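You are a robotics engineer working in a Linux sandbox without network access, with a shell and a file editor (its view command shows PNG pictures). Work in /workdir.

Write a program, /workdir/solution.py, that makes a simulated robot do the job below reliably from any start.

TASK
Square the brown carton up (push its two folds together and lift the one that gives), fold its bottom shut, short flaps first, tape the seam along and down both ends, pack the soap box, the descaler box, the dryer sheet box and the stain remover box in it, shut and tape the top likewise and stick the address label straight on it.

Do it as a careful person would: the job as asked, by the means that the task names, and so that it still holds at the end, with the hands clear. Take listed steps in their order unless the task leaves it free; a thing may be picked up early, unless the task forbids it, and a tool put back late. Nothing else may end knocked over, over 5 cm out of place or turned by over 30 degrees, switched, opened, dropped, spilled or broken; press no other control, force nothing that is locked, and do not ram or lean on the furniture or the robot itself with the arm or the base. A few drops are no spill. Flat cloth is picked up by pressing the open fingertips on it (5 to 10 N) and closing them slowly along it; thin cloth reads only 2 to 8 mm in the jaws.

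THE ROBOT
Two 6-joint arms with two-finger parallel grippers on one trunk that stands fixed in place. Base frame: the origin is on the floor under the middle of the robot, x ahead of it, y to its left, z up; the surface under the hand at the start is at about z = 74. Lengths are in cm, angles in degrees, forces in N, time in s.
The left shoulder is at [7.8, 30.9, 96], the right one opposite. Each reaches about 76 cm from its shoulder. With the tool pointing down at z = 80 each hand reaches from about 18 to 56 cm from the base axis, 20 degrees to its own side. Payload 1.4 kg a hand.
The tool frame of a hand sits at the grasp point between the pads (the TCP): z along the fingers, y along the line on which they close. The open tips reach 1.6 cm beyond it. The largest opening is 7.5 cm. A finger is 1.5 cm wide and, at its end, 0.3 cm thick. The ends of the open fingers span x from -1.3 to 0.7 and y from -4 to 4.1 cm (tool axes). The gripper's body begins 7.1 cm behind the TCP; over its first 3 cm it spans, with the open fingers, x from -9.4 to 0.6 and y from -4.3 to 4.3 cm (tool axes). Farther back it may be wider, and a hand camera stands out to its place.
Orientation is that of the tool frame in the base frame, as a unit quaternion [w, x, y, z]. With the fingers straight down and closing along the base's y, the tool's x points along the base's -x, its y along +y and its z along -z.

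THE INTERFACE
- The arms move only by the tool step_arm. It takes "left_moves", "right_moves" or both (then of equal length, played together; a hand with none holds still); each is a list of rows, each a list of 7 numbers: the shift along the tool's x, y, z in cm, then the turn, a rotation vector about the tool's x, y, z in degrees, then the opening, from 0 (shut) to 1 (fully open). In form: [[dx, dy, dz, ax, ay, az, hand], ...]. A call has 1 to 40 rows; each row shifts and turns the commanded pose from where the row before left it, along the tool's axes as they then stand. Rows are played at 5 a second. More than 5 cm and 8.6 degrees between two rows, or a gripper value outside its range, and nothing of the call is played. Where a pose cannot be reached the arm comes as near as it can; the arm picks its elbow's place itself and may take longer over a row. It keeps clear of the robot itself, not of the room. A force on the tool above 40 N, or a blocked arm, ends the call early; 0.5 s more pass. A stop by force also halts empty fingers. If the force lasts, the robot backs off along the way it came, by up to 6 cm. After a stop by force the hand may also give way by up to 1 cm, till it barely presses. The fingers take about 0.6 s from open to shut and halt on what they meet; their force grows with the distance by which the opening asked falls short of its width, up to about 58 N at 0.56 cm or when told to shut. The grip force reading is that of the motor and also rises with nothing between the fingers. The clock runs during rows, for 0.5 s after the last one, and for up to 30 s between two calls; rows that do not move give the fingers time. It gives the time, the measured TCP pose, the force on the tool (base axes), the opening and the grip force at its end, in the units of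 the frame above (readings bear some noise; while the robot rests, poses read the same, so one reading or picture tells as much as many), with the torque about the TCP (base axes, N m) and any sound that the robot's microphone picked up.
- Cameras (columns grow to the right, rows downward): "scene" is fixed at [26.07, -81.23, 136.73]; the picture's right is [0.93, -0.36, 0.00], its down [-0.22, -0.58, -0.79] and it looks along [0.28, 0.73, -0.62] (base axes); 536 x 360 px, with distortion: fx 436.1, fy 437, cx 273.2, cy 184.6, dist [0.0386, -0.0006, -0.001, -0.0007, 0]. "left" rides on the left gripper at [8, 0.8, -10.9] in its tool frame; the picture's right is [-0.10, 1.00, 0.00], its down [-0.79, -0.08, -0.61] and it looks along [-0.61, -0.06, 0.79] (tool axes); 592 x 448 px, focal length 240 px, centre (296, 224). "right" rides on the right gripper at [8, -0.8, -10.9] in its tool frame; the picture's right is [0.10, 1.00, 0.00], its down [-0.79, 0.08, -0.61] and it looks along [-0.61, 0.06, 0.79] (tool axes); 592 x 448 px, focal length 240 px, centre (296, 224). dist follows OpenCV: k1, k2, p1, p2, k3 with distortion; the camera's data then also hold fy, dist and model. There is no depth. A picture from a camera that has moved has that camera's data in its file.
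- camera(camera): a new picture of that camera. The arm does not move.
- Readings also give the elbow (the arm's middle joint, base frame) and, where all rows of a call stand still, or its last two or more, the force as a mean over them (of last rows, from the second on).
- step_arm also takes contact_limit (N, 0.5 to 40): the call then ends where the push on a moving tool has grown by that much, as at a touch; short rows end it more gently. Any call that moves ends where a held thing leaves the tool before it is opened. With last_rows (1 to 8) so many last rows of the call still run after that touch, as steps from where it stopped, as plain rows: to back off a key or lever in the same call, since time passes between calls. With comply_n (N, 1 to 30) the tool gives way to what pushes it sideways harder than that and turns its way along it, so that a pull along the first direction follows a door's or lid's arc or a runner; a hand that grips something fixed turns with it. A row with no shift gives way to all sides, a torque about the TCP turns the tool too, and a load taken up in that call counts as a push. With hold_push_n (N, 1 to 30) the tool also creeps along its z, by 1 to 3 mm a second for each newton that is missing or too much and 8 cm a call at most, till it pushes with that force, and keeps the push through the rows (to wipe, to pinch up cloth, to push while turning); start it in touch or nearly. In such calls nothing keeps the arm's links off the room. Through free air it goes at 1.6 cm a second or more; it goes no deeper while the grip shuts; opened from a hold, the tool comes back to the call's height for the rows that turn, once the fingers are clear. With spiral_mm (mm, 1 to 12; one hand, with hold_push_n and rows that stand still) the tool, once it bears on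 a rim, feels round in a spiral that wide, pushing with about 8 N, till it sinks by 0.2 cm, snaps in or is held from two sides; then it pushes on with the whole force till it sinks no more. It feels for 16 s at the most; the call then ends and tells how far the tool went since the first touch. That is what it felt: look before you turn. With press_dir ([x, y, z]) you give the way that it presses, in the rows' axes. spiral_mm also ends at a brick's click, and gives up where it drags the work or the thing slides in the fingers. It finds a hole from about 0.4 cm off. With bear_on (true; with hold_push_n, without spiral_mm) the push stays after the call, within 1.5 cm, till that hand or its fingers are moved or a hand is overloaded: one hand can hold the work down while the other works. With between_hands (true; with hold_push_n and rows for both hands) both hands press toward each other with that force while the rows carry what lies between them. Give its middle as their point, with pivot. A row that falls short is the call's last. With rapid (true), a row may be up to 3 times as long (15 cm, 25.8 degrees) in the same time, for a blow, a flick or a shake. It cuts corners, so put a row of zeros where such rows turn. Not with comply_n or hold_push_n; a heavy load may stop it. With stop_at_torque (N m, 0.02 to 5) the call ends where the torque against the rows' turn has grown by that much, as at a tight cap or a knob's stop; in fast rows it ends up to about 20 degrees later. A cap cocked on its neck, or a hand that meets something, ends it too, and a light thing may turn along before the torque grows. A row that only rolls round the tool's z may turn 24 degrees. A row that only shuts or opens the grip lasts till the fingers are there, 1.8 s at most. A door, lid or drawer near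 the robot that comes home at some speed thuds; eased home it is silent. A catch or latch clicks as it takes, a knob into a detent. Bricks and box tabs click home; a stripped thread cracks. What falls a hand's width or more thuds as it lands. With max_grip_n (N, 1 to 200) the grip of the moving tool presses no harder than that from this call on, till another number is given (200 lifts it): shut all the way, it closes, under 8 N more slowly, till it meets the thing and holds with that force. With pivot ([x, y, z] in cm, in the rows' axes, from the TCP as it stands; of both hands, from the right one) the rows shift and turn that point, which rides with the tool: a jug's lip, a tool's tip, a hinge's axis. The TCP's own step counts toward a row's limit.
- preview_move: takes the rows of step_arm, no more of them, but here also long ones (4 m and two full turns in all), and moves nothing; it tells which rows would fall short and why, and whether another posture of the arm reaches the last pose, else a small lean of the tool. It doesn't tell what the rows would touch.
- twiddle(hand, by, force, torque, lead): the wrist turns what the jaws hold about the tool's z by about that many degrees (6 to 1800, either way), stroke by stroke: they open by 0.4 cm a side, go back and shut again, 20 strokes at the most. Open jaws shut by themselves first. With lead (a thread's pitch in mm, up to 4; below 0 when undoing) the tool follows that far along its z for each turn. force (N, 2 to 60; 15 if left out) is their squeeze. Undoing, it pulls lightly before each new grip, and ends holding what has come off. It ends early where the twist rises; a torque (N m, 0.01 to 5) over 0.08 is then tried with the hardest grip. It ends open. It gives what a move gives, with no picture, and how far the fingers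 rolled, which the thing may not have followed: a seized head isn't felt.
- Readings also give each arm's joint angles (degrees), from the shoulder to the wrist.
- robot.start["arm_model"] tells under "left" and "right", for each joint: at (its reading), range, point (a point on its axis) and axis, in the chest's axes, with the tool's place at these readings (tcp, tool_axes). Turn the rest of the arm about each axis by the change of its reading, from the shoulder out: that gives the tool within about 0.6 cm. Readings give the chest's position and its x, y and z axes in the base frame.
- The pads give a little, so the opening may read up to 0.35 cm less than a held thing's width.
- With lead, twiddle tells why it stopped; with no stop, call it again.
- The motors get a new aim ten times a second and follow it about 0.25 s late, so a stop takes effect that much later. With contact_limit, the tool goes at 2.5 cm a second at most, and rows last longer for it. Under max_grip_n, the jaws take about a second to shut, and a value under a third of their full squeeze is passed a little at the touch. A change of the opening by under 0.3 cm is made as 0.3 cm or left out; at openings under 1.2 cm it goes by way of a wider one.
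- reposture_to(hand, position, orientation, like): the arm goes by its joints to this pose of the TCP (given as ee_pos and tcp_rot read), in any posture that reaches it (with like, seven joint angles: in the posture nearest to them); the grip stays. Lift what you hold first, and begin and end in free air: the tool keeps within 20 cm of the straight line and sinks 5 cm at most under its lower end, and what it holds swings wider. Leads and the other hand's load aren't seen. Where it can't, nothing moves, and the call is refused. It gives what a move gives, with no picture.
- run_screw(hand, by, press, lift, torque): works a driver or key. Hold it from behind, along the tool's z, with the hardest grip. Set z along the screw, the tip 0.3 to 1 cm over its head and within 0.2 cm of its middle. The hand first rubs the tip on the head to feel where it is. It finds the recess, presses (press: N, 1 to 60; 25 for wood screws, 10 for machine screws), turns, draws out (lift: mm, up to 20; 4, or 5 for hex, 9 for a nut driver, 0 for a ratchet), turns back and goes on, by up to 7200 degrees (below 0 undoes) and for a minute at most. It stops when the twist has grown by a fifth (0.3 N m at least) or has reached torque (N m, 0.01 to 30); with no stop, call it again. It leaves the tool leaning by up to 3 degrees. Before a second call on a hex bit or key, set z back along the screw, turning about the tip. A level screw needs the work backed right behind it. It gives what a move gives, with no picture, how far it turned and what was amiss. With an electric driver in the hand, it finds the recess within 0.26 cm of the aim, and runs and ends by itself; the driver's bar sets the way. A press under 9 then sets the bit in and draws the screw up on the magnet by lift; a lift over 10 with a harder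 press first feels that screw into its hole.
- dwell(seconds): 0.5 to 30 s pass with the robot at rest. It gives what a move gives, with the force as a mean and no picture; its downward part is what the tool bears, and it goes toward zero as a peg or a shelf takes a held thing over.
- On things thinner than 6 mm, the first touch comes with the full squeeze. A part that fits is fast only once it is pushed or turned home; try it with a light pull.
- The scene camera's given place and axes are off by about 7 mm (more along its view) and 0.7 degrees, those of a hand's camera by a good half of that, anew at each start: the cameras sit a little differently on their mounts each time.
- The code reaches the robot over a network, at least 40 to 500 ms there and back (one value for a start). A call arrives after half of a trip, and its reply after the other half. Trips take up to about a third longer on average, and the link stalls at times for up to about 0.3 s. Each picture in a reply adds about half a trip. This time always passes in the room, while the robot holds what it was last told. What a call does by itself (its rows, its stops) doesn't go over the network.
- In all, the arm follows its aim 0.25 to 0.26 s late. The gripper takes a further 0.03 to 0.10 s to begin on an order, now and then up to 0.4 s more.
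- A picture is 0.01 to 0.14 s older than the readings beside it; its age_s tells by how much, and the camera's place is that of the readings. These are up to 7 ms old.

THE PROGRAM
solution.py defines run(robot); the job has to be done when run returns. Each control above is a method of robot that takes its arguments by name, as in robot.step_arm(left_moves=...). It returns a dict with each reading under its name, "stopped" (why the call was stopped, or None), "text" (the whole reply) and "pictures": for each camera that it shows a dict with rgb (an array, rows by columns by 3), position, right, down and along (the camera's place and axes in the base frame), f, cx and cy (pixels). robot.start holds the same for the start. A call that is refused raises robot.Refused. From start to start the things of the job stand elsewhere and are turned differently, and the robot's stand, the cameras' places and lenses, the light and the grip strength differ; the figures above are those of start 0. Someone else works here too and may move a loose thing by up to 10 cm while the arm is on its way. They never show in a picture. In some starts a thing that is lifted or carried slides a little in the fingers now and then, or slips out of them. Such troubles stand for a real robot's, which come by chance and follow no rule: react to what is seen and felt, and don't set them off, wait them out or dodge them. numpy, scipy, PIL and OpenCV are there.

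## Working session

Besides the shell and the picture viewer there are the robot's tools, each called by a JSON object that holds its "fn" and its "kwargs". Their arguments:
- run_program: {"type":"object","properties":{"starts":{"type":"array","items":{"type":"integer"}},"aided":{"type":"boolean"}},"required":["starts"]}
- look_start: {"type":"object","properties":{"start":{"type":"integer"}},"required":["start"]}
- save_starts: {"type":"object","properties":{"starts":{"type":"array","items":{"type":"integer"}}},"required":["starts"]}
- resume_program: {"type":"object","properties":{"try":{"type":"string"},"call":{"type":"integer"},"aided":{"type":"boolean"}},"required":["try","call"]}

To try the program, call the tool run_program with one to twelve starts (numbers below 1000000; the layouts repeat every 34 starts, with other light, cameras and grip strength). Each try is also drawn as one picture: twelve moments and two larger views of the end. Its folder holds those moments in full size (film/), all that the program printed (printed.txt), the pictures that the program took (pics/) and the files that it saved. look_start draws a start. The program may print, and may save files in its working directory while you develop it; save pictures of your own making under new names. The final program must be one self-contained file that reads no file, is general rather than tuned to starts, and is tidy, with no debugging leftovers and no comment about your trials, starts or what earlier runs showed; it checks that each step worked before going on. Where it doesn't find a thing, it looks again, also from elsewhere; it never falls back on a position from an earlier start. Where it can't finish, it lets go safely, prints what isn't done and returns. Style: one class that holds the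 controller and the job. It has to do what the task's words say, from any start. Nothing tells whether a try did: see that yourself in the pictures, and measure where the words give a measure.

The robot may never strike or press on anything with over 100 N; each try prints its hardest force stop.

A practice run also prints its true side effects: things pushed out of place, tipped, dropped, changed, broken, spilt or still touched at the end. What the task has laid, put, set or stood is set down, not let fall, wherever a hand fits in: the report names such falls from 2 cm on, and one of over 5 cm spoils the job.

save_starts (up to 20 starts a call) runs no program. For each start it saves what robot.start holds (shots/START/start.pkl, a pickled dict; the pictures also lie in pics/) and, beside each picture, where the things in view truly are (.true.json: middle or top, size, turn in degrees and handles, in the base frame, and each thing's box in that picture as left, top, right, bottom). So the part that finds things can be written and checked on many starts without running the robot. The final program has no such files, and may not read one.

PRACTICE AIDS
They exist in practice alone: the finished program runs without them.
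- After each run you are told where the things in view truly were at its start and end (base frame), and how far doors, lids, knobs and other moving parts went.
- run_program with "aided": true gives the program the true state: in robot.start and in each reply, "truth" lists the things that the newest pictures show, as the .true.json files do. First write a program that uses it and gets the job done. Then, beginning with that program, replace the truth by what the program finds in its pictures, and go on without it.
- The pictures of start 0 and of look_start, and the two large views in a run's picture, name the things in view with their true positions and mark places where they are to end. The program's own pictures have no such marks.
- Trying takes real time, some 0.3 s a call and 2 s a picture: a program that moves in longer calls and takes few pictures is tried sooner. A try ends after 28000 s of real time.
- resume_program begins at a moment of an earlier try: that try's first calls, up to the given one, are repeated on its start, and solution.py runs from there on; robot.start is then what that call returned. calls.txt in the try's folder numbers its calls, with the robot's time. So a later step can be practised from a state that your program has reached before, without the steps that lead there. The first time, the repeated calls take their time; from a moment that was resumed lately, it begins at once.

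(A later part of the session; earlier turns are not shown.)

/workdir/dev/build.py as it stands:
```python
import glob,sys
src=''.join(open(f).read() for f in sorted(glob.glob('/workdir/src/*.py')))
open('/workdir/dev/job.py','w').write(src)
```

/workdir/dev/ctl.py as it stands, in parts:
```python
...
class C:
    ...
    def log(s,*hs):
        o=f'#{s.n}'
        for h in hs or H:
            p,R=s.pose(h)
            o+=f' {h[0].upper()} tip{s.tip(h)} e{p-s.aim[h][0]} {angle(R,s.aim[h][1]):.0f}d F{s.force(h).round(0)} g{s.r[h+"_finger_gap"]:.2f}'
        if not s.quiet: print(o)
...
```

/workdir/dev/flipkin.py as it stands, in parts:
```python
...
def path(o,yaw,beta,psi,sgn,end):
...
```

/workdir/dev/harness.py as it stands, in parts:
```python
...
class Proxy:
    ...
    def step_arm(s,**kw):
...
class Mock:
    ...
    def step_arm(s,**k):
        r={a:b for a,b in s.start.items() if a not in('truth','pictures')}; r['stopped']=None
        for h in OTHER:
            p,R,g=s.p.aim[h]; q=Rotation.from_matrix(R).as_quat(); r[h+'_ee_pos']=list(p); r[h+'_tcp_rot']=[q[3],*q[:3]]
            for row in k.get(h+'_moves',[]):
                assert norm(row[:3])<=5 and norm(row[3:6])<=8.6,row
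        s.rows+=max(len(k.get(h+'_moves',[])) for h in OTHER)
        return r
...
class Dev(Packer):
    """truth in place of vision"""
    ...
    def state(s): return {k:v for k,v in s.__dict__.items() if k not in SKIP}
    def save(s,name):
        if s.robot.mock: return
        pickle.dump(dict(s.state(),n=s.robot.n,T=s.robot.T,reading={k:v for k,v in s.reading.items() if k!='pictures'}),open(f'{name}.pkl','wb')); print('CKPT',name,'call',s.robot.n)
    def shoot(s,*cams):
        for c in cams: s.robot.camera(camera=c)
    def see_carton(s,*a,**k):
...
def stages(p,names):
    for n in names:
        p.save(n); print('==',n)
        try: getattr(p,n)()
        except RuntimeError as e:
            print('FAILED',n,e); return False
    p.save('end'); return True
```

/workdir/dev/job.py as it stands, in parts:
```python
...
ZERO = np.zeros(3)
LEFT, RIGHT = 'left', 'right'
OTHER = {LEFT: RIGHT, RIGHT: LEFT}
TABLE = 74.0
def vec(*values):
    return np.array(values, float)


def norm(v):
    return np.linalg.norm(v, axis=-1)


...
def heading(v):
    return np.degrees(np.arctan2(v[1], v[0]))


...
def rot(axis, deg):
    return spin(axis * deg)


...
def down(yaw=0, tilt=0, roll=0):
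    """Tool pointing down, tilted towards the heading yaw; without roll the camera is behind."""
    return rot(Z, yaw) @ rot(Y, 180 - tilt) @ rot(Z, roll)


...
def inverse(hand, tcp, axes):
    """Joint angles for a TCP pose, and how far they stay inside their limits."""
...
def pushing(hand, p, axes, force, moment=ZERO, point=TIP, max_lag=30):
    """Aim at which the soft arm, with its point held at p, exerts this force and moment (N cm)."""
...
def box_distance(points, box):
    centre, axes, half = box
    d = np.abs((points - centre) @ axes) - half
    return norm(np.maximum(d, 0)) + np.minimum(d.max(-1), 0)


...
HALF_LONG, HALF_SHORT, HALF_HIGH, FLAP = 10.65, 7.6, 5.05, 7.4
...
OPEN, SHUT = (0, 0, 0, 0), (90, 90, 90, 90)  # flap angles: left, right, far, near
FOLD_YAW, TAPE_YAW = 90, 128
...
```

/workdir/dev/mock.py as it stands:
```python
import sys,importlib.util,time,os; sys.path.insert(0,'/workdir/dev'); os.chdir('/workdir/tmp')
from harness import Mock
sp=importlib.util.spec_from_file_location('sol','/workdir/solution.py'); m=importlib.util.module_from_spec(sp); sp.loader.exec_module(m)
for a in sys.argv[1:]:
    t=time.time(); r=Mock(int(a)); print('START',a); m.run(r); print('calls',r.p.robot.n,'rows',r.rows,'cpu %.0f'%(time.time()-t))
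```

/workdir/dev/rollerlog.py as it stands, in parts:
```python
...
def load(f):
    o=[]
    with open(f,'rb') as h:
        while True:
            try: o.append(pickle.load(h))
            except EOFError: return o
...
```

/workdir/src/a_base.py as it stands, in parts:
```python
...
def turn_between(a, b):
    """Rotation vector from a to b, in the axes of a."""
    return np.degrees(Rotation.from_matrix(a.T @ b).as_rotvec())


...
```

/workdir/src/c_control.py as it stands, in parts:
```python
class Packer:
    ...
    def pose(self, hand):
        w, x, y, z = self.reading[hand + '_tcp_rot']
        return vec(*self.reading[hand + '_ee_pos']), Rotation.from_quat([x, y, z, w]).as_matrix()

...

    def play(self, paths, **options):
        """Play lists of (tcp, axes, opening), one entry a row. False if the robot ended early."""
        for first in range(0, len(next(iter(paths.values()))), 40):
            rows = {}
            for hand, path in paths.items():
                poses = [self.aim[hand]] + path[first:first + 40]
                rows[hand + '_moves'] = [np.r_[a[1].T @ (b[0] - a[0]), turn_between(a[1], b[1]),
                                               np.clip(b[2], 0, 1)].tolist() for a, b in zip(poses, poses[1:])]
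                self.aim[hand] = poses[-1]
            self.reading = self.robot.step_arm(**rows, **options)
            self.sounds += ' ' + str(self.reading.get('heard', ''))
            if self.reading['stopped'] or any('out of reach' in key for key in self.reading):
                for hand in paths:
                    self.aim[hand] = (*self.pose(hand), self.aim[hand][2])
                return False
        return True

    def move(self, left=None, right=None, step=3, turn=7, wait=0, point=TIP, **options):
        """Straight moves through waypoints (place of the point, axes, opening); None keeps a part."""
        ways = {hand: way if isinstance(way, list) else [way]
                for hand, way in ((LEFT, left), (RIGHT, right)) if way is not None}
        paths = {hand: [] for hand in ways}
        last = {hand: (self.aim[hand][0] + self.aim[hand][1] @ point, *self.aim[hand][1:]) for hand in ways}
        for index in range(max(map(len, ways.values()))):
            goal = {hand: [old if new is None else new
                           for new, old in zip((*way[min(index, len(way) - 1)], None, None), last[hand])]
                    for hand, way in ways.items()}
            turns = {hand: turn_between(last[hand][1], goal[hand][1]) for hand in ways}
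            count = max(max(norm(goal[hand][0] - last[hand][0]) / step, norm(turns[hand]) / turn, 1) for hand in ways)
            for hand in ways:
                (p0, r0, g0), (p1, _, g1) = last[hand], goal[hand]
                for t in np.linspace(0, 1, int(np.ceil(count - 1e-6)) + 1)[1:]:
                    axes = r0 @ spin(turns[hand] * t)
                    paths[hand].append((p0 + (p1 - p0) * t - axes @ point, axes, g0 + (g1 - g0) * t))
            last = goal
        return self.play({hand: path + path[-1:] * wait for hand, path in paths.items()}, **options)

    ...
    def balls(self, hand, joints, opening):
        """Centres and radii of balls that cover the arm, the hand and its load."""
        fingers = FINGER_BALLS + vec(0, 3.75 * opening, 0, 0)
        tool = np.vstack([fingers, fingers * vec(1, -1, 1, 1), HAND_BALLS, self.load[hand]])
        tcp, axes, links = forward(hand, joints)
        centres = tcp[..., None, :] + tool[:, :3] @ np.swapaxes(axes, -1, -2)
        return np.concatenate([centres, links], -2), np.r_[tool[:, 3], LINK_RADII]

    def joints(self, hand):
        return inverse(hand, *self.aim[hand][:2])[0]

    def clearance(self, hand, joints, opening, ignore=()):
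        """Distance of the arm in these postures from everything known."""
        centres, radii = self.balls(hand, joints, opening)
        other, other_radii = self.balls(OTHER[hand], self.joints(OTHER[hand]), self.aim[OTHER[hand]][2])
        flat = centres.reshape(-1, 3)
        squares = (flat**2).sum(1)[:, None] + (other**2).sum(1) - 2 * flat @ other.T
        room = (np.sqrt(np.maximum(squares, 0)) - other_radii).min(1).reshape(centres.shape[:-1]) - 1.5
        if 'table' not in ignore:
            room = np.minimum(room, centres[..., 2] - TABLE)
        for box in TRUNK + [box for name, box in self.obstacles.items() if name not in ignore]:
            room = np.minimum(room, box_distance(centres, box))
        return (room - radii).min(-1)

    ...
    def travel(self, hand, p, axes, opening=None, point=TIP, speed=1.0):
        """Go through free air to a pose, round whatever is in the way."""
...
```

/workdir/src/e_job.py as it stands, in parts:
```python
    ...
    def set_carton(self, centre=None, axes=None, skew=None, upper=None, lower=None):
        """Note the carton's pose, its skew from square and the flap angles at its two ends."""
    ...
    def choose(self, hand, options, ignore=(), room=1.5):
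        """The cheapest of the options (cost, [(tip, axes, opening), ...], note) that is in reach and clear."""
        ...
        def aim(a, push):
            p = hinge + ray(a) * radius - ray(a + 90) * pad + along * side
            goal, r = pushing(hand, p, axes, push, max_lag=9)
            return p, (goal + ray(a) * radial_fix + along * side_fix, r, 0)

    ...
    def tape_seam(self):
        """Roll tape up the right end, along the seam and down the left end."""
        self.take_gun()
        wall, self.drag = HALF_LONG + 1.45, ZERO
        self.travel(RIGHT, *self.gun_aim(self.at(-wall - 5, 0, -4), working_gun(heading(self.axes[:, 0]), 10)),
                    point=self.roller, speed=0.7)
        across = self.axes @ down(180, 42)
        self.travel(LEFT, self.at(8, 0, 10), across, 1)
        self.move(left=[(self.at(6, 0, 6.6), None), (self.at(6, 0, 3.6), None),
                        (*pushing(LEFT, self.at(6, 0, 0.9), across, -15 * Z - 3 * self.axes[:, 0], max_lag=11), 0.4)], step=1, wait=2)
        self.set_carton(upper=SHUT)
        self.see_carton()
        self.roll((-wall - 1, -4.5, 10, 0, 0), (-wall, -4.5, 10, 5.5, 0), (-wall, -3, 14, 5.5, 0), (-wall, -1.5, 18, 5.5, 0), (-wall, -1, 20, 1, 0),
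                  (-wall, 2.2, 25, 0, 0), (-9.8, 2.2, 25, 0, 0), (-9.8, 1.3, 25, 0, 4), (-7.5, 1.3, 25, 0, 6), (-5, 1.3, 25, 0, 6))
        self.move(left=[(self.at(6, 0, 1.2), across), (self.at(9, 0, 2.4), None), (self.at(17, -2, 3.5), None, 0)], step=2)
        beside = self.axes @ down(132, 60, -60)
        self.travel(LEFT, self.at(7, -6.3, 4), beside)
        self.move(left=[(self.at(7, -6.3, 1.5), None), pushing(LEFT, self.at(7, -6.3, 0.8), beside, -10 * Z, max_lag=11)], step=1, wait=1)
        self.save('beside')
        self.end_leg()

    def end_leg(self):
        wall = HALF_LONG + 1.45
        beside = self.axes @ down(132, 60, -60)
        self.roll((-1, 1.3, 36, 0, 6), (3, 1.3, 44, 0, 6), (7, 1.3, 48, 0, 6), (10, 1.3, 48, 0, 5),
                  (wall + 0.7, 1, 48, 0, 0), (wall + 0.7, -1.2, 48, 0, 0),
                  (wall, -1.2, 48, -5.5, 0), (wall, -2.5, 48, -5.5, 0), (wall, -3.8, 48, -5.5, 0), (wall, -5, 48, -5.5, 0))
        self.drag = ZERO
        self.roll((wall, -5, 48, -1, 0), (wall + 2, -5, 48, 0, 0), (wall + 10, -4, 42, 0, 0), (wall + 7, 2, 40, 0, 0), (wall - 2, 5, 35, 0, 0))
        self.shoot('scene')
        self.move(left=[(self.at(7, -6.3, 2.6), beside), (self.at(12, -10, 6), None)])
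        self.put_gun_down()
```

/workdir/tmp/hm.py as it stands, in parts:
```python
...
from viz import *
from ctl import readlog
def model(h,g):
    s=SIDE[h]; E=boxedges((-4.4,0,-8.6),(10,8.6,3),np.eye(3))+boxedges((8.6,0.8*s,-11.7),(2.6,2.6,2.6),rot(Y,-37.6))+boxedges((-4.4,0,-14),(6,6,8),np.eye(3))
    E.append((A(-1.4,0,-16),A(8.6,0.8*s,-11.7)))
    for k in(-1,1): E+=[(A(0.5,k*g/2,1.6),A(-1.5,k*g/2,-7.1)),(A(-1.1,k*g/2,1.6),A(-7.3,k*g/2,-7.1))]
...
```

{"fn": "resume_program", "kwargs": {"try": "054_start3", "call": 111, "aided": true}}

```text
start 3: the program ran to its end; ended at 356 s after 55 calls; force stops 0; side effects: none; picture: runs/057_start3/film.png
truly, at the start (base frame, cm): brown carton middle [42.4, -1.5, 74.2], turned -90.0 degrees; soap box middle [29.6, 16.2, 75.6], turned 169.0 degrees; brown carton inside top [37.9, -1.5, 81.8], turned -90.0 degrees; descaler box middle [44.7, 35.2, 76.1], turned 68.0 degrees; dryer sheet box middle [46.5, 22.9, 75.8], turned 116.0 degrees; stain remover box middle [57.9, 13.4, 75.8], turned -13.0 degrees; address label middle [56.9, 25.5, 81.5], turned -90.0 degrees; brown carton back bottom flap middle [33.5, -16.5, 75.1], turned to 0.0 degrees (shut 90.0, open 0.0); brown carton front bottom flap middle [33.5, -1.5, 74.2], turned to 0.0 degrees (shut 90.0, open 0.0); brown carton left bottom flap middle [33.9, 1.5, 74.8], turned to 0.0 degrees (shut 90.0, open 0.0); brown carton right bottom flap middle [33.9, -19.5, 74.4], turned to -0.0 degrees (shut 90.0, open 0.0); brown carton back wall middle [42.4, -16.5, 75.1], turned to 178.0 degrees (shut 90.0, open 0.0); brown carton left wall middle [42.4, 1.5, 74.8], turned to 2.0 degrees (shut 90.0, open 0.0); brown carton right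 wall middle [42.4, -19.5, 74.4], turned to 2.0 degrees (shut 90.0, open 0.0); brown carton back top flap middle [51.3, -16.5, 75.1], turned to 0.0 degrees (shut 90.0, open 0.0); brown carton front top flap middle [51.3, -1.5, 74.2], turned to 0.0 degrees (shut 90.0, open 0.0)
truly, at the end (base frame, cm): brown carton middle [37.2, -25.8, 86.6], turned -49.0 degrees; red tape gun middle [48.4, -40.9, 76.9], turned 42.0 degrees; brown carton left wall middle [35.9, -12.7, 86.6], turned to 90.0 degrees (shut 90.0, open 0.0); brown carton left bottom flap middle [38.4, -15.6, 91.3], turned to 89.9 degrees (shut 90.0, open 0.0); brown carton left top flap middle [36.0, -12.8, 78.2], turned to 1.3 degrees (shut 90.0, open 0.0); brown carton right wall middle [50.0, -28.8, 86.6], turned to 90.0 degrees (shut 90.0, open 0.0); brown carton right top flap middle [50.0, -28.8, 78.2], turned to -0.0 degrees (shut 90.0, open 0.0); brown carton front top flap middle [37.2, -25.8, 77.8], turned to 0.9 degrees (shut 90.0, open 0.0); brown carton back bottom flap middle [45.8, -18.2, 91.7], turned to 90.2 degrees (shut 90.0, open 0.0); brown carton front bottom flap middle [40.0, -23.3, 91.7], turned to 90.2 degrees (shut 90.0, open 0.0); brown carton back wall middle [48.7, -15.7, 86.6], turned to 90.0 degrees (shut 90.0, open 0.0); brown carton back top flap middle [48.7, -15.7, 77.8], turned to 1.0 degrees (shut 90.0, open 0.0)
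truly, parts that move: brown carton back bottom flap turns from 90 (shut) to 0 (open) degrees: 0 at the start, 0 to 90.2 on the way, 90.2 at the end; brown carton front bottom flap turns from 90 (shut) to 0 (open) degrees: 0 at the start, 0 to 90.3 on the way, 90.2 at the end; brown carton left bottom flap turns from 90 (shut) to 0 (open) degrees: 0 at the start, 0 to 90 on the way, 89.9 at the end; brown carton right bottom flap turns from 90 (shut) to 0 (open) degrees: -0 at the start, -0 to 90 on the way, 89.9 at the end; brown carton back wall turns from 90 (shut) to 0 (open) degrees: 178 at the start, 89.8 to 178 on the way, 90 at the end; brown carton left wall turns from 90 (shut) to 0 (open) degrees: 2 at the start, 2 to 90.2 on the way, 90 at the end; brown carton right wall turns from 90 (shut) to 0 (open) degrees: 2 at the start, 2 to 90.2 on the way, 90 at the end; brown carton back top flap turns from 90 (shut) to 0 (open) degrees: 0 at the start, 0 to 1.1 on the way, 1 at the end
_leg:686/tape_seam:681 R[ 30.8  -2.3 107.6] e0.7 F1 g2.18 C[ 42.1 -20.6  86.6] y127 uz-0 w-90 sk0  {'heard': 'rip'}
#146 roll:656/end_leg:686/tape_seam:681 R[ 29.1   0.  107.5] e1.9 F5 g2.18 C[ 42.1 -20.6  86.6] y127 uz-0 w-90 sk0  
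#147 roll:656/end_leg:686/tape_seam:681 R[ 29.1  -0.1 105.5] e1.7 F3 g2.18 C[ 42.1 -20.6  86.6] y127 uz-0 w-90 sk0  
#148 roll:656/end_leg:686/tape_seam:681 R[ 29.7  -1.4 105.1] e3.2 F6 g2.20 C[ 43.  -20.8  86.6] y131 uz-0 w-90 sk-0  {'heard': 'rip'}
#149 roll:656/end_leg:686/tape_seam:681 R[ 30.   -1.4 103.8] e3.0 F6 g2.20 C[ 43.  -20.8  86.6] y131 uz-0 w-90 sk-0  {'heard': 'rip'}
#150 roll:656/end_leg:686/tape_seam:681 R[ 30.   -1.3 102.4] e3.0 F6 g2.20 C[ 43.  -20.8  86.6] y131 uz-0 w-90 sk-0  {'heard': 'rip'}
#151 roll:656/end_leg:686/tape_seam:681 R[ 30.1  -1.3 101.2] e3.0 F7 g2.20 C[ 43.  -20.8  86.6] y131 uz-0 w-90 sk-0  
#152 roll:656/end_leg:690/tape_seam:681 R[ 29.9  -1.2 101.3] e2.0 F4 g2.20 C[ 43.  -20.8  86.6] y131 uz-0 w-90 sk-0  
#153 roll:656/end_leg:690/tape_seam:681 R[ 28.5   0.7 101.5] e1.8 F5 g2.18 C[ 43.  -20.8  86.6] y131 uz-0 w-90 sk-0  
#154 roll:656/end_leg:690/tape_seam:681 R[ 24.4   5.6 103.6] e1.7 F4 g2.18 C[ 43.  -20.8  86.6] y131 uz-0 w-90 sk-0  {'heard': 'snap'}
#155 roll:656/end_leg:690/tape_seam:681 R[ 26.5   3.  109.7] e2.2 F5 g2.18 C[ 43.  -20.8  86.6] y131 uz-0 w-90 sk-0  
#156 roll:656/end_leg:690/tape_seam:681 R[ 32.9  -5.3 113.5] e3.1 F5 g2.18 C[ 43.  -20.8  86.6] y131 uz-0 w-90 sk-0  
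#158 end_leg:692/tape_seam:681 L[42.9 -5.1 97.2] e0.2 F5 g0.00 C[ 43.  -20.7  86.6] y131 uz0 w-90 sk-0  
#159 travel:283/put_gun_down:641/end_leg:693/tape_seam:681 R[ 48.8 -49.7  92.2] e2.6 F6 g2.18 C[ 43.  -20.7  86.6] y131 uz0 w-90 sk-0  
#160 travel:283/put_gun_down:641/end_leg:693/tape_seam:681 R[ 46.1 -44.9  87.2] e2.0 F4 g2.18 C[ 42.9 -20.7  86.6] y131 uz0 w-90 sk-0  
#161 put_gun_down:642/end_leg:693/tape_seam:681 R[ 46.3 -44.9  77.3] e1.9 F5 g2.18 C[ 42.9 -20.8  86.6] y131 uz-0 w-90 sk-0  
#162 put_gun_down:643/end_leg:693/tape_seam:681 R[ 46.4 -45.   75.2] e0.7 F1 g2.18 C[ 42.9 -20.8  86.6] y131 uz-0 w-90 sk-0  
#163 grip:214/release_gun:596/put_gun_down:646/end_leg:693/tape_s R[ 46.1 -44.9  75.1] e0.4 F1 g7.46 C[ 42.9 -20.8  86.6] y131 uz-0 w-90 sk-0  
#164 release_gun:597/put_gun_down:646/end_leg:693/tape_seam:681 R[ 43.6 -47.4  84.1] e0.4 F3 g7.46 C[ 42.9 -20.7  86.6] y131 uz0 w-90 sk-0  
CKPT end call 164
#165 travel:283 L[28.8 -3.  91.1] e0.2 F4 g7.50 C[ 42.9 -20.8  86.6] y131 uz-0 w-90 sk-0
```

```bash
cd /workdir; grep  "CKPT\|heard" runs/057_start3/printed.txt | sed 's/C\[.*sk-\?[0-9]//' | cut -c1-200; python dev/rollerlog.py 057_start3 127 138 | cut -c1-125; python - <<'E'
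import cv2,glob
a=cv2.imread(sorted(glob.glob('/workdir/runs/057_start3/pics/*_left.png'))[-1]); b=cv2.imread(sorted(glob.glob('/workdir/runs/057_start3/pics/*_scene.png'))[-1])
a=cv2.resize(a[170:420,200:420],None,fx=2.8,fy=2.8,interpolation=cv2.INTER_CUBIC); b=cv2.resize(b[140:340,190:410],None,fx=3.5,fy=3.5,interpolation=cv2.INTER_CUBIC)
import numpy as np
cv2.imwrite('/workdir/tmp/m.png',np.hstack([a,b]))
E
```

```text
CKPT tape_seam call 111
#129 roll:656/tape_seam:674 R[ 51.1 -29.  106. ] e3.9 F7 g2.20   {'heard': 'rip'}
#130 roll:656/tape_seam:674 R[ 50.4 -28.  107.1] e3.7 F6 g2.20   {'heard': 'rip'}
#131 roll:656/tape_seam:674 R[ 49.5 -27.1 108.6] e3.6 F7 g2.20   {'heard': 'rip'}
#137 roll:656/tape_seam:674 R[ 45.4 -22.1 111. ] e1.7 F2 g2.18   {'heard': 'rip'}
#138 roll:656/tape_seam:674 R[ 43.9 -19.6 111. ] e1.7 F2 g2.18   {'heard': 'rip'}
CKPT beside call 141
#142 roll:656/end_leg:686/tape_seam:681 R[ 39.4 -13.9 109.8] e1.6 F2 g2.18   {'heard': 'rip'}
#143 roll:656/end_leg:686/tape_seam:681 R[ 35.6  -9.1 108.5] e1.2 F2 g2.18   {'heard': 'rip'}
#144 roll:656/end_leg:686/tape_seam:681 R[ 32.8  -5.2 107.6] e1.1 F1 g2.18   {'heard': 'rip'}
#145 roll:656/end_leg:686/tape_seam:681 R[ 30.8  -2.3 107.6] e0.7 F1 g2.18   {'heard': 'rip'}
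#148 roll:656/end_leg:686/tape_seam:681 R[ 29.7  -1.4 105.1] e3.2 F6 g2.20   {'heard': 'rip'}
#149 roll:656/end_leg:686/tape_seam:681 R[ 30.   -1.4 103.8] e3.0 F6 g2.20   {'heard': 'rip'}
#150 roll:656/end_leg:686/tape_seam:681 R[ 30.   -1.3 102.4] e3.0 F6 g2.20   {'heard': 'rip'}
#154 roll:656/end_leg:690/tape_seam:681 R[ 24.4   5.6 103.6] e1.7 F4 g2.18   {'heard': 'snap'}
CKPT end call 164
127 roller [-17.4  -0.5  -3.9] aim [-19.7  -2.3  -0.9] lean 10 axle [ 0.2 57.  -0.4] F [ 0.5 -0.2 -4. ] L [ 5.7 -0.7  0.7]  t
128 roller [-13.4  -0.   -4.4] aim [-15.7  -2.3  -0.8] lean 10 axle [-0.3 57.   0.2] F [-2.1 -0.9 -2.9] L [ 5.7 -0.7  0.7]  t
129 roller [-11.9  -0.2  -4.3] aim [-5.2 -0.9 -3.6] lean 10 axle [-0.8 57.  -0.2] F [-6.2  0.2 -3.4] L [ 5.7 -0.7  0.7]  true
130 roller [-11.9  -0.3  -3.1] aim [-5.7 -1.1 -2.3] lean 14 axle [-1.  57.  -0.3] F [-5.6 -0.4 -2.4] L [ 5.7 -0.7  0.7]  true
131 roller [-11.9  -0.2  -1.5] aim [-6.2 -1.3 -0.8] lean 18 axle [-0.9 57.  -0.5] F [-5.8 -0.1 -4.3] L [ 5.7 -0.7  0.7]  true
132 roller [-12.4  -0.   -0.8] aim [-13.4  -2.1   2.6] lean 20 axle [-0.5 57.  -0.5] F [-2.4 -1.7 -2.3] L [ 5.7 -0.7  0.7]  t
133 roller [-12.2   0.2   1.8] aim [-14.8  -2.2   7. ] lean 25 axle [-0.6 57.  -0.3] F [-0.3 -0.4 -5. ] L [ 5.7 -0.7  0.7]  t
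134 roller [-10.1  -0.2   2.7] aim [-12.3  -2.5   7.2] lean 25 axle [-0.8 57.  -0.5] F [-0.9  0.4 -4. ] L [ 5.7 -0.7  0.7]  t
135 roller [-9.8  0.   2.3] aim [-12.   -2.4   6.9] lean 25 axle [-0.6 57.  -0.3] F [-2.7 -2.1 -2.1] L [ 5.7 -0.7  0.7]  true
136 roller [-9.5  0.1  1.5] aim [-9.7  0.1  1.7] lean 25 axle [-0.2 57.  -0.1] F [ 0.1 -0.7 -0.7] L [ 5.7 -0.7  0.7]  true mi
137 roller [-7.9  0.3  1.4] aim [-6.4  1.4 -0.3] lean 25 axle [-0.1 57.   0.2] F [-0.6 -0.9  1.3] L [ 5.7 -0.7  0.7]  true mi
138 roller [-5.  -0.   1.4] aim [-3.7  1.3 -0.3] lean 25 axle [-0.2 57.   0.2] F [0.1 0.  1.8] L [ 5.7 -0.7  0.7]  true mid [
```

View /workdir/tmp/m.png

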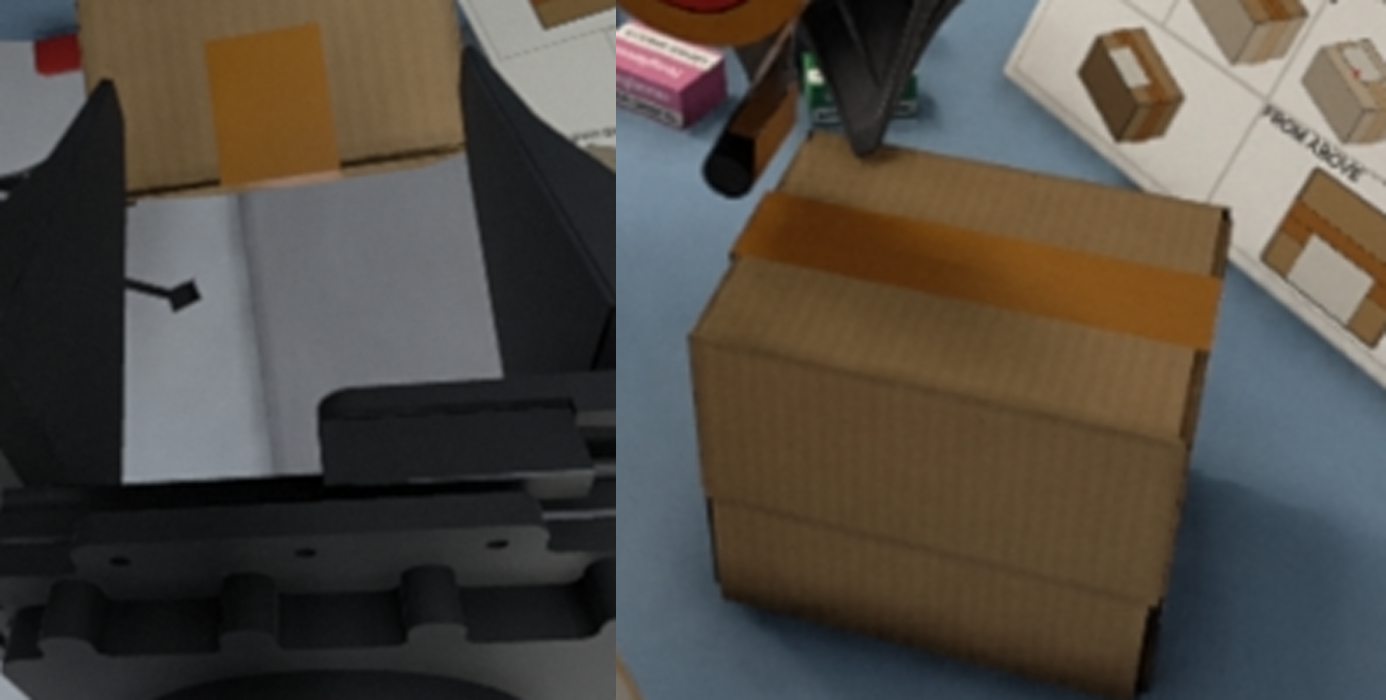

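```bash
cd /workdir
python - <<'E'
s=open('src/e_job.py').read()
s=s.replace("        self.shoot('scene')\n","").replace("""        self.save('beside')
        self.end_leg()

    def end_leg(self):
        wall = HALF_LONG + 1.45
        beside = self.axes @ down(132, 60, -60)
""","")
s=s.replace("7, -6.3,","7, -5.6,").replace("beside, -10 * Z","beside, -12 * Z")
s+='''
    # ------------------------------------------------------------------ turning over

    def carry(self, way, force):
        """Hold the carton between the fingertips, by its short walls, and lead it through (middle, yaw, load)."""
        def holds(hand, tool, middle, yaw, load=ZERO, out=0, squeeze=0):
            frame = rot(Z, yaw)
            outward = frame[:, 0] * (1 if hand == LEFT else -1)
            p, axes = middle + outward * (HALF_LONG + 0.5 + out) + Z * max(0, 1.5 * (out - 1.5)), frame @ tool
            return (*(pushing(hand, p, axes, load / 2 - squeeze * outward, max_lag=12) if squeeze else (p, axes)), 0)

        def go(*states, **options):
            self.move(**{hand: [holds(hand, tools[hand], *state) for state in states] for hand in OTHER}, **options)

        tools, first, last = {}, (*way[0][:2], ZERO), (*way[-1][:2], ZERO)
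        for hand, side in ((LEFT, 1), (RIGHT, -1)):
            options = []
            for lean in (42, 34, 50):
                for ahead in (20, 30, 40, 10, -15):
                    for roll in (0, -25, 25):
                        tool = rot(Y, side * lean) @ down(-90, ahead, roll)
                        poses = [holds(hand, tool, *state) for state in [(*first, 4)] + way[::len(way) // 6 + 1] + [(*last, 4)]]
                        options.append((0.05 * abs(lean - 42) + 0.03 * abs(ahead - 20) + 0.02 * abs(roll), poses, tool))
            tools[hand], _ = self.choose(hand, options, ignore=('carton', 'arm', 'table'))
            if tools[hand] is None:
                raise RuntimeError(f'the {hand} hand cannot reach the side of the carton')
        for hand in OTHER:
            self.travel(hand, *holds(hand, tools[hand], *first, 4))
        go((*first, 1.5), first, (*first, 0, 2), (*first, 0, force), step=1, wait=1)
        for index in range(0, len(way), 3):
            go(*[(*state, 0, force) for state in way[index:index + 3]], step=1, turn=3)
        go((*last, 0, force), last, (*last, 1.5), (*last, 4), step=1, wait=1)

    def turn_over(self):
        """Tumble the carton over two edges, pivoting between the fingertips, so that its open end is up."""
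        near, high, tall, wide = 3.0, 8.4, 2 * HALF_HIGH + FLAP + 0.2, HALF_SHORT + 0.2
        yaw, x, y = heading(self.axes[:, 0]), *self.spot
        start = vec(*self.centre[:2], TABLE + high) + near * self.axes[:, 1]

        def arc(edge, arm, angles):
            for angle in angles:
                ray = rot(Y, angle) @ arm
                yield vec(edge, y, TABLE) + ray, FOLD_YAW, -1.5 * ray / norm(ray) * (20 < angle < 80)

        first_arm, second_arm = vec(-wide - near, 0, high), vec(high - tall, 0, wide + near)
        tumble = list(arc(x + 1, first_arm, range(6, 91, 7)))
        way = [(start, yaw, ZERO)] + [(start + Z + (tumble[0][0] - start - Z) * t, yaw + (FOLD_YAW - yaw) * t, ZERO)
                                      for t in np.linspace(0, 1, 5)[:-1]]
        way += tumble + list(arc(x - 2, second_arm, range(6, 91, 7)))
        way.append((vec(x + near, y, TABLE + tall - high + 0.3), FOLD_YAW, ZERO))
        self.carry(way, 7)
        self.set_carton(vec(x, y, TABLE + HALF_HIGH + 0.3), rot(Z, FOLD_YAW), upper=OPEN, lower=SHUT)
        self.see_carton()
'''
open('src/e_job.py','w').write(s)
s=open('src/c_control.py').read()
old=s[s.index("        other, other_radii = self.balls(OTHER"):s.index("        if 'table' not in ignore:")]
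new='''        room = np.full(centres.shape[:-1], 20.0)
        if 'arm' not in ignore:
            other, other_radii = self.balls(OTHER[hand], self.joints(OTHER[hand]), self.aim[OTHER[hand]][2])
            flat = centres.reshape(-1, 3)
            squares = (flat**2).sum(1)[:, None] + (other**2).sum(1) - 2 * flat @ other.T
            room = (np.sqrt(np.maximum(squares, 0)) - other_radii).min(1).reshape(room.shape) - 1.5
'''
open('src/c_control.py','w').write(s.replace(old,new))
E
python dev/build.py
cat > solution.py <<'E'
import sys; sys.path.insert(0,'/workdir/dev')
from harness import *
def run(robot):
    p=Dev(robot,'/workdir/runs/057_start3/end.pkl'); p.pictures=False
    p.see_carton()
    stages(p,['turn_over'])
E
python dev/mock.py 3
```

```text
START 3
== turn_over
calls 179 rows 166 cpu 1
```

{"fn": "resume_program", "kwargs": {"try": "057_start3", "call": 164, "aided": true}}

```text
start 3: the program ran to its end; ended at 398 s after 15 calls; force stops 0; side effects: none; picture: runs/058_start3/film.png
truly, at the start (base frame, cm): brown carton middle [42.4, -1.5, 74.2], turned -90.0 degrees; soap box middle [29.6, 16.2, 75.6], turned 169.0 degrees; brown carton inside top [37.9, -1.5, 81.8], turned -90.0 degrees; descaler box middle [44.7, 35.2, 76.1], turned 68.0 degrees; dryer sheet box middle [46.5, 22.9, 75.8], turned 116.0 degrees; stain remover box middle [57.9, 13.4, 75.8], turned -13.0 degrees; address label middle [56.9, 25.5, 81.5], turned -90.0 degrees; brown carton back bottom flap middle [33.5, -16.5, 75.1], turned to 0.0 degrees (shut 90.0, open 0.0); brown carton front bottom flap middle [33.5, -1.5, 74.2], turned to 0.0 degrees (shut 90.0, open 0.0); brown carton left bottom flap middle [33.9, 1.5, 74.8], turned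 to 0.0 degrees (shut 90.0, open 0.0); brown carton right bottom flap middle [33.9, -19.5, 74.4], turned to -0.0 degrees (shut 90.0, open 0.0); brown carton back wall middle [42.4, -16.5, 75.1], turned to 178.0 degrees (shut 90.0, open 0.0); brown carton left wall middle [42.4, 1.5, 74.8], turned to 2.0 degrees (shut 90.0, open 0.0); brown carton right wall middle [42.4, -19.5, 74.4], turned to 2.0 degrees (shut 90.0, open 0.0); brown carton back top flap middle [51.3, -16.5, 75.1], turned to 0.0 degrees (shut 90.0, open 0.0); brown carton front top flap middle [51.3, -1.5, 74.2], turned to 0.0 degrees (shut 90.0, open 0.0)
truly, at the end (base frame, cm): brown carton middle [47.5, -20.2, 89.5], turned -95.0 degrees; soap box middle [29.4, 17.0, 75.6], turned 176.0 degrees; descaler box middle [44.7, 35.2, 76.1], turned 68.0 degrees; dryer sheet box middle [46.5, 22.9, 75.8], turned 116.0 degrees; stain remover box middle [58.2, 14.2, 75.8], turned -23.0 degrees; address label middle [56.9, 25.5, 81.5], turned -90.0 degrees; brown carton right top flap middle [38.2, -30.2, 81.9], turned to -0.1 degrees (shut 90.0, open 0.0); brown carton right wall middle [46.6, -30.9, 81.8], turned to 89.9 degrees (shut 90.0, open 0.0); brown carton left top flap middle [39.9, -9.0, 81.8], turned to 1.3 degrees (shut 90.0, open 0.0); brown carton left wall middle [48.4, -9.6, 81.8], turned to 89.9 degrees (shut 90.0, open 0.0); brown carton right bottom flap middle [51.6, -27.5, 81.9], turned to 89.9 degrees (shut 90.0, open 0.0); brown carton front top flap middle [38.7, -19.5, 89.5], turned to 0.7 degrees (shut 90.0, open 0.0); brown carton left bottom flap middle [52.8, -13.8, 81.9], turned to 89.9 degrees (shut 90.0, open 0.0); red tape gun middle [47.9, -40.9, 76.9], turned 42.0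 degrees; brown carton front bottom flap middle [52.6, -20.7, 85.7], turned to 90.2 degrees (shut 90.0, open 0.0); brown carton back top flap middle [38.7, -19.5, 74.2], turned to 1.1 degrees (shut 90.0, open 0.0)
truly, parts that move: brown carton back bottom flap turns from 90 (shut) to 0 (open) degrees: 0 at the start, 0 to 90.3 on the way, 90.2 at the end; brown carton front bottom flap turns from 90 (shut) to 0 (open) degrees: 0 at the start, 0 to 90.3 on the way, 90.2 at the end; brown carton left bottom flap turns from 90 (shut) to 0 (open) degrees: 0 at the start, 0 to 90 on the way, 89.9 at the end; brown carton right bottom flap turns from 90 (shut) to 0 (open) degrees: -0 at the start, -0 to 90 on the way, 89.9 at the end; brown carton back wall turns from 90 (shut) to 0 (open) degrees: 178 at the start, 89.8 to 178 on the way, 90.1 at the end; brown carton left wall turns from 90 (shut) to 0 (open) degrees: 2 at the start, 2 to 90.2 on the way, 89.9 at the end; brown carton right wall turns from 90 (shut) to 0 (open) degrees: 2 at the start, 2 to 90.2 on the way, 89.9 at the end; brown carton back top flap turns from 90 (shut) to 0 (open) degrees: 0 at the start, 0 to 6.4 on the way, 1.1 at the end
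_over:739 L[ 31.1 -12.1  86.4] e0.4 F2 g0.00 C[ 43.8 -20.8  86.6] y136 uz-0 w-90 sk0  
#166 travel:285/carry:716/turn_over:739 R[ 52.6 -33.6  85.9] e0.3 F5 g0.00 C[ 43.8 -20.8  86.6] y136 uz-0 w-90 sk0  
#167 go:701/carry:717/turn_over:739 L[ 34.1 -15.2  83. ] e4.8 F5 g0.00 R[ 49.3 -30.5  82.2] e3.9 F7 g0.00 C[ 43.8 -20.8  86.7] y136 uz-0 w-90 sk0  
#168 go:701/carry:719/turn_over:739 L[ 33.  -13.2  83.5] e5.3 F5 g0.00 R[ 45.4 -30.8  82.9] e3.9 F8 g0.00 C[ 41.6 -20.2  87.1] y127 uz-1 w-92 sk0  
#169 go:701/carry:719/turn_over:739 L[32.1 -9.1 83.6] e3.6 F6 g0.00 R[ 33.4 -30.6  83.4] e4.0 F4 g0.00 C[ 35.9 -19.2  87.3] y94 uz-2 w-92 sk0  {'right hand out of reach, approached as far as the arm can': "row 14 (row 14: the arm would meet the robot's body; short by 0.4 cm and 1.0 degrees)"}
#170 go:701/carry:719/turn_over:739 L[32.3 -9.1 83.9] e6.3 F5 g0.00 R[ 33.4 -30.6  83.5] e4.0 F7 g0.00 C[ 36.1 -19.3  87.5] y94 uz-2 w-94 sk0  {'right hand out of reach, approached as far as the arm can': "row 1 (row 1: the arm would meet the robot's body; short by 0.5 cm and 1.0 degrees)"}
#171 go:701/carry:719/turn_over:739 L[43.5 -9.5 90.4] e3.5 F14 g0.00 R[ 39.1 -30.3  86.6] e2.5 F12 g0.00 C[ 46.2 -21.1  89.9] y79 uz8 w-123 sk0 bt4 
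#172 go:701/carry:719/turn_over:739 L[49.  -9.7 90.9] e4.8 F14 g0.00 R[ 44.8 -30.3  86.6] e2.7 F12 g0.00 C[ 52.2 -21.1  88.5] y79 uz8 w-142 sk0 bt6 
#173 go:701/carry:719/turn_over:739 L[ 54.3 -10.2  90.9] e6.4 F15 g0.00 R[ 48.6 -29.8  83.8] e2.7 F13 g0.00 C[ 55.8 -20.6  84. ] y75 uz13 w-180 sk0  
#174 go:701/carry:719/turn_over:739 L[ 39.  -10.3  92.1] e5.4 F12 g0.00 R[ 30.  -29.2  85.5] e3.2 F12 g0.00 C[ 38.7 -20.9  85.2] y66 uz11 w178 sk0  
#175 go:701/carry:719/turn_over:739 L[ 43.6 -10.   92.9] e5.6 F13 g0.00 R[ 34.8 -28.8  86. ] e3.4 F13 g0.00 C[ 43.3 -20.4  85.8] y67 uz12 w176 sk0  
#176 go:701/carry:719/turn_over:739 L[48.8 -9.9 92.1] e6.3 F13 g0.00 R[ 39.7 -28.4  84.8] e3.5 F12 g0.00 C[ 48.4 -20.2  84.8] y66 uz13 w176 sk0  
#177 go:701/carry:719/turn_over:739 L[ 54.5 -10.   91.2] e8.0 F12 g0.00 R[ 45.  -28.1  83.3] e2.7 F14 g0.00 C[ 54.1 -20.5  84.1] y64 uz13 w-180 sk0  
#178 go:701/carry:719/turn_over:739 L[ 51.1 -10.4  90.7] e8.7 F12 g0.00 R[ 40.9 -28.   82.4] e2.1 F11 g0.00 C[ 50.3 -21.   83.9] y61 uz12 w-179 sk0  
#179 go:701/carry:720/turn_over:739 L[44.6 -8.1 90.3] e4.2 F1 g0.00 R[ 42.5 -32.2  86.1] e3.4 F3 g0.00 C[ 47.5 -20.2  81.8] y85 uz-0 w180 sk0  
   saw carton off [ 6.5 -0.2  2.5] yaw -184.9 skew 0.0->0.0
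CKPT end call 179
```

```bash
cd /workdir; python - <<'E'
import sys; sys.path.insert(0,'dev')
from rollerlog import *
for d,ns in (('058_start3',(169,)),('054_start3',(127,))):
  for n,aim,r in load(f'runs/{d}/log.pkl'):
    if n in ns: print(r['text'][:1500].split('truth')[0]); print(list(r))
E
sed -n 1,60p dev/ctl.py | grep -n -i "reach\|stopp" 
```

```text
t: 373.9
left_ee_pos: [31.47, -8.08, 84.71]
left_tcp_rot: [0.09, -0.048, 0.927, -0.36]
left_force: [-0.3, 6.2, -0.8]
left_moment: [0.08, 0.0, 0.0]
left_finger_gap: 0.0
left_gripper_force: 34.2
left_joint angles: [45.0, 26.3, 0.0, 118.8, -5.1, 71.1, 57.9]
left_elbow: [15.72, 20.31, 119.7]
right_ee_pos: [32.23, -31.41, 84.19]
right_tcp_rot: [0.367, -0.129, 0.893, 0.225]
right_force: [-0.1, -4.3, -1.2]
right_moment: [-0.12, -0.03, -0.11]
right_finger_gap: 0.0
right_gripper_force: 38.3
right_joint angles: [-25.9, -3.4, 0.0, 152.5, 3.9, 44.9, -30.9]
right_elbow: [6.4, -30.19, 122.41]
right hand out of reach, approached as far as the arm can: row 14 (row 14: the arm would meet the robot's body; short by 0.4 cm and 1.0 degrees)
left joints allow a turn about the tool's z of: [180.0, -50.0]
right joints allow a turn about the tool's z of: [0.0, -90.0]
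chest position: [0.02, -0.01, 96.0]
chest axes: [[1.0, 0.0, 0.0], [0.0, 1.0, 0.0], [0.0, 0.0, 1.0]]
['stopped', 'text', 't', 'left_ee_pos', 'left_tcp_rot', 'left_force', 'left_moment', 'left_finger_gap', 'left_gripper_force', 'left_joint angles', 'left_elbow', 'right_ee_pos', 'right_tcp_rot', 'right_force', 'right_moment', 'right_finger_gap', 'right_gripper_force', 'right_joint angles', 'right_elbow', 'right hand out of reach, approached as far as the arm can', "left joints allow a turn about the tool's z of", "right joints allow a turn about the tool's z of", 'chest position', 'chest axes', 'truth']
t: 265.8
left_ee_pos: [39.23, -15.15, 95.77]
left_tcp_rot: [0.461, 0.378, 0.773, -0.215]
left_force: [1.5, 0.5, 1.9]
left_mean force: [0.19, 0.72, 15.08]
left_moment: [-0.05, -0.02, 0.0]
left_finger_gap: 3.28
left_gripper_force: 0.1
left_joint angles: [54.5, 25.6, 0.0, 98.0, -4.9, 93.1, 0.7]
left_elbow: [13.78, 19.1, 119.8]
right_ee_pos: [52.04, -33.85, 103.81]
right_tcp_rot: [0.527, -0.283, 0.789, 0.137]
right_force: [-0.1, 0.1, -2.9]
right_mean force: [0.9, -0.42, -4.08]
right_moment: [0.06, 0.04, 0.0]
right_finger_gap: 2.18
right_gripper_force: 30.4
right_joint angles: [-17.7, 7.5, 0.0, 103.7, 14.7, 44.0, -32.7]
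right_elbow: [11.2, -31.69, 122.2]
left joints allow a turn about the tool's z of: [120.0, -120.0]
chest position: [0.02, -0.01, 96.0]
chest axes: [[1.0, 0.0, -0.0001], [0.0, 1.0, 0.0], [0.0001, 0.0, 1.0]]
stops so far: 1
stopped in row 26 (left hand): the arm was blocked (hand on something outside); the commanded pose is now the measured one
['stopped', 'text', 't', 'left_ee_pos', 'left_tcp_rot', 'left_force', 'left_mean force', 'left_moment', 'left_finger_gap', 'left_gripper_force', 'left_joint angles', 'left_elbow', 'right_ee_pos', 'right_tcp_rot', 'right_force', 'right_mean force', 'right_moment', 'right_finger_gap', 'right_gripper_force', 'right_joint angles', 'right_elbow', "left joints allow a turn about the tool's z of", 'chest position', 'chest axes', 'stops so far', 'stopped in row 26 (left hand)', 'truth']
```

```bash
cd /workdir; python - <<'E'
import sys; sys.path.insert(0,'dev')
from rollerlog import *
L=load('runs/058_start3/log.pkl')
p=Dev(Mock(3),'runs/057_start3/end.pkl')
for n,aim,r in L:
    if n in(169,174):
        w,x,y,z=r['right_tcp_rot']; m=(vec(*r['right_ee_pos']),Rotation.from_quat([x,y,z,w]).as_matrix())
        for P in (aim[RIGHT][:2],m):
            q,mg=inverse(RIGHT,*P); c,ra=p.balls(RIGHT,q,0); d=box_distance(c,TRUNK[0])-ra; print(n,P[0],q,mg,d.argmin(),c[d.argmin()],d.min(), 'base',(norm((c-MOUNT[RIGHT])[:,:2])-ra)[:17].min())
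E
```

```text
169 [ 29.3 -28.8  84.5] [-25.8  -9.2 158.6   4.9 -48.7 -25.8] 16.37172943764378 14 [ 16.2 -35.   85.5] -0.6064835864263098 base 8.910229299188405
169 [ 32.2 -31.4  84.2] [-25.8  -3.4 152.6   3.7 -45.1 -30.9] 22.429697304509318 14 [ 19.2 -37.8  85.4] 1.8871766798235385 base 12.959306045177437
174 [ 31.2 -28.9  88.3] [-23.5 -13.4 150.6  14.8 -47.6 -23.2] 24.42634921385374 14 [ 18.2 -35.1  89.4] 0.474524307820142 base 10.79873097510587
174 [ 28.9 -30.   86.4] [-25.5 -13.  151.5  20.  -42.3 -23.9] 23.531215844934735 14 [ 15.8 -35.3  89.4] -1.9451133158788383 base 8.704634526335386
```

```bash
cd /workdir; python - <<'E'
s=open('src/c_control.py').read()
old=s[s.index("    def play(self"):s.index("    def move(self")]
new='''    def play(self, paths, **options):
        """Play lists of (tcp, axes, opening), one entry a row. False if the robot ended early."""
        for first in range(0, len(next(iter(paths.values()))), 40):
            poses = {hand: [self.aim[hand]] + path[first:first + 40] for hand, path in paths.items()}
            rows = {hand + '_moves': [np.r_[a[1].T @ (b[0] - a[0]), turn_between(a[1], b[1]), np.clip(b[2], 0, 1)].tolist()
                                      for a, b in zip(way, way[1:])] for hand, way in poses.items()}
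            self.reading = self.robot.step_arm(**rows, **options)
            self.sounds += ' ' + str(self.reading.get('heard', ''))
            ended = re.search(r'(?:stopped in|as far as the arm can:) row (\\d+)', self.reading['text'])
            for hand, way in poses.items():
                self.aim[hand] = way[min(int(ended[1]), len(way) - 1) if ended else -1]
            if self.reading['stopped']:
                for hand in OTHER:
                    self.aim[hand] = (*self.pose(hand), self.aim[hand][2])
            if ended or self.reading['stopped']:
                return False
        return True

'''
open('src/c_control.py','w').write(s.replace(old,new))
s=open('src/a_base.py').read()
open('src/a_base.py','w').write(s.replace('import cv2\n','import re\n\nimport cv2\n'))
s=open('src/e_job.py').read()
s=s.replace("for ahead in (20, 30, 40, 10, -15):","for ahead in (20, 35, 10, -15):").replace("for roll in (0, -25, 25):\n                        tool = rot(Y, side","for roll in (0, -25, 25, -50, 50):\n                        tool = rot(Y, side")
s=s.replace("poses = [holds(hand, tool, *state) for state in [(*first, 4)] + way[::len(way) // 6 + 1] + [(*last, 4)]]","poses = [holds(hand, tool, *state) for state in tests]")
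s=s.replace("        for hand, side in ((LEFT, 1), (RIGHT, -1)):\n            options","""        ends = [pick(way, key=lambda state: state[0][0]) for pick in (min, max)]
        tests = [(*first, 4), (*last, 4)] + [(*state, 0, force) for state in ends + way[:1]]
        for hand, side in ((LEFT, 1), (RIGHT, -1)):
            options""")
s=s.replace("""ignore=('carton', 'arm', 'table'))
            if tools""","""ignore=('carton', 'arm', 'table'), room=2.5)
            if tools""")
open('src/e_job.py','w').write(s)
s=open('dev/harness.py').read()
s=s.replace("r['stopped']=None","r['stopped']=None; r['text']=''")
open('dev/harness.py','w').write(s)
E
python dev/build.py; python dev/mock.py 3; python dev/mont.py 3 0.9 runs/058_start3/film/0[2-7]*.png
```

```text
START 3
== turn_over
calls 179 rows 165 cpu 1
```

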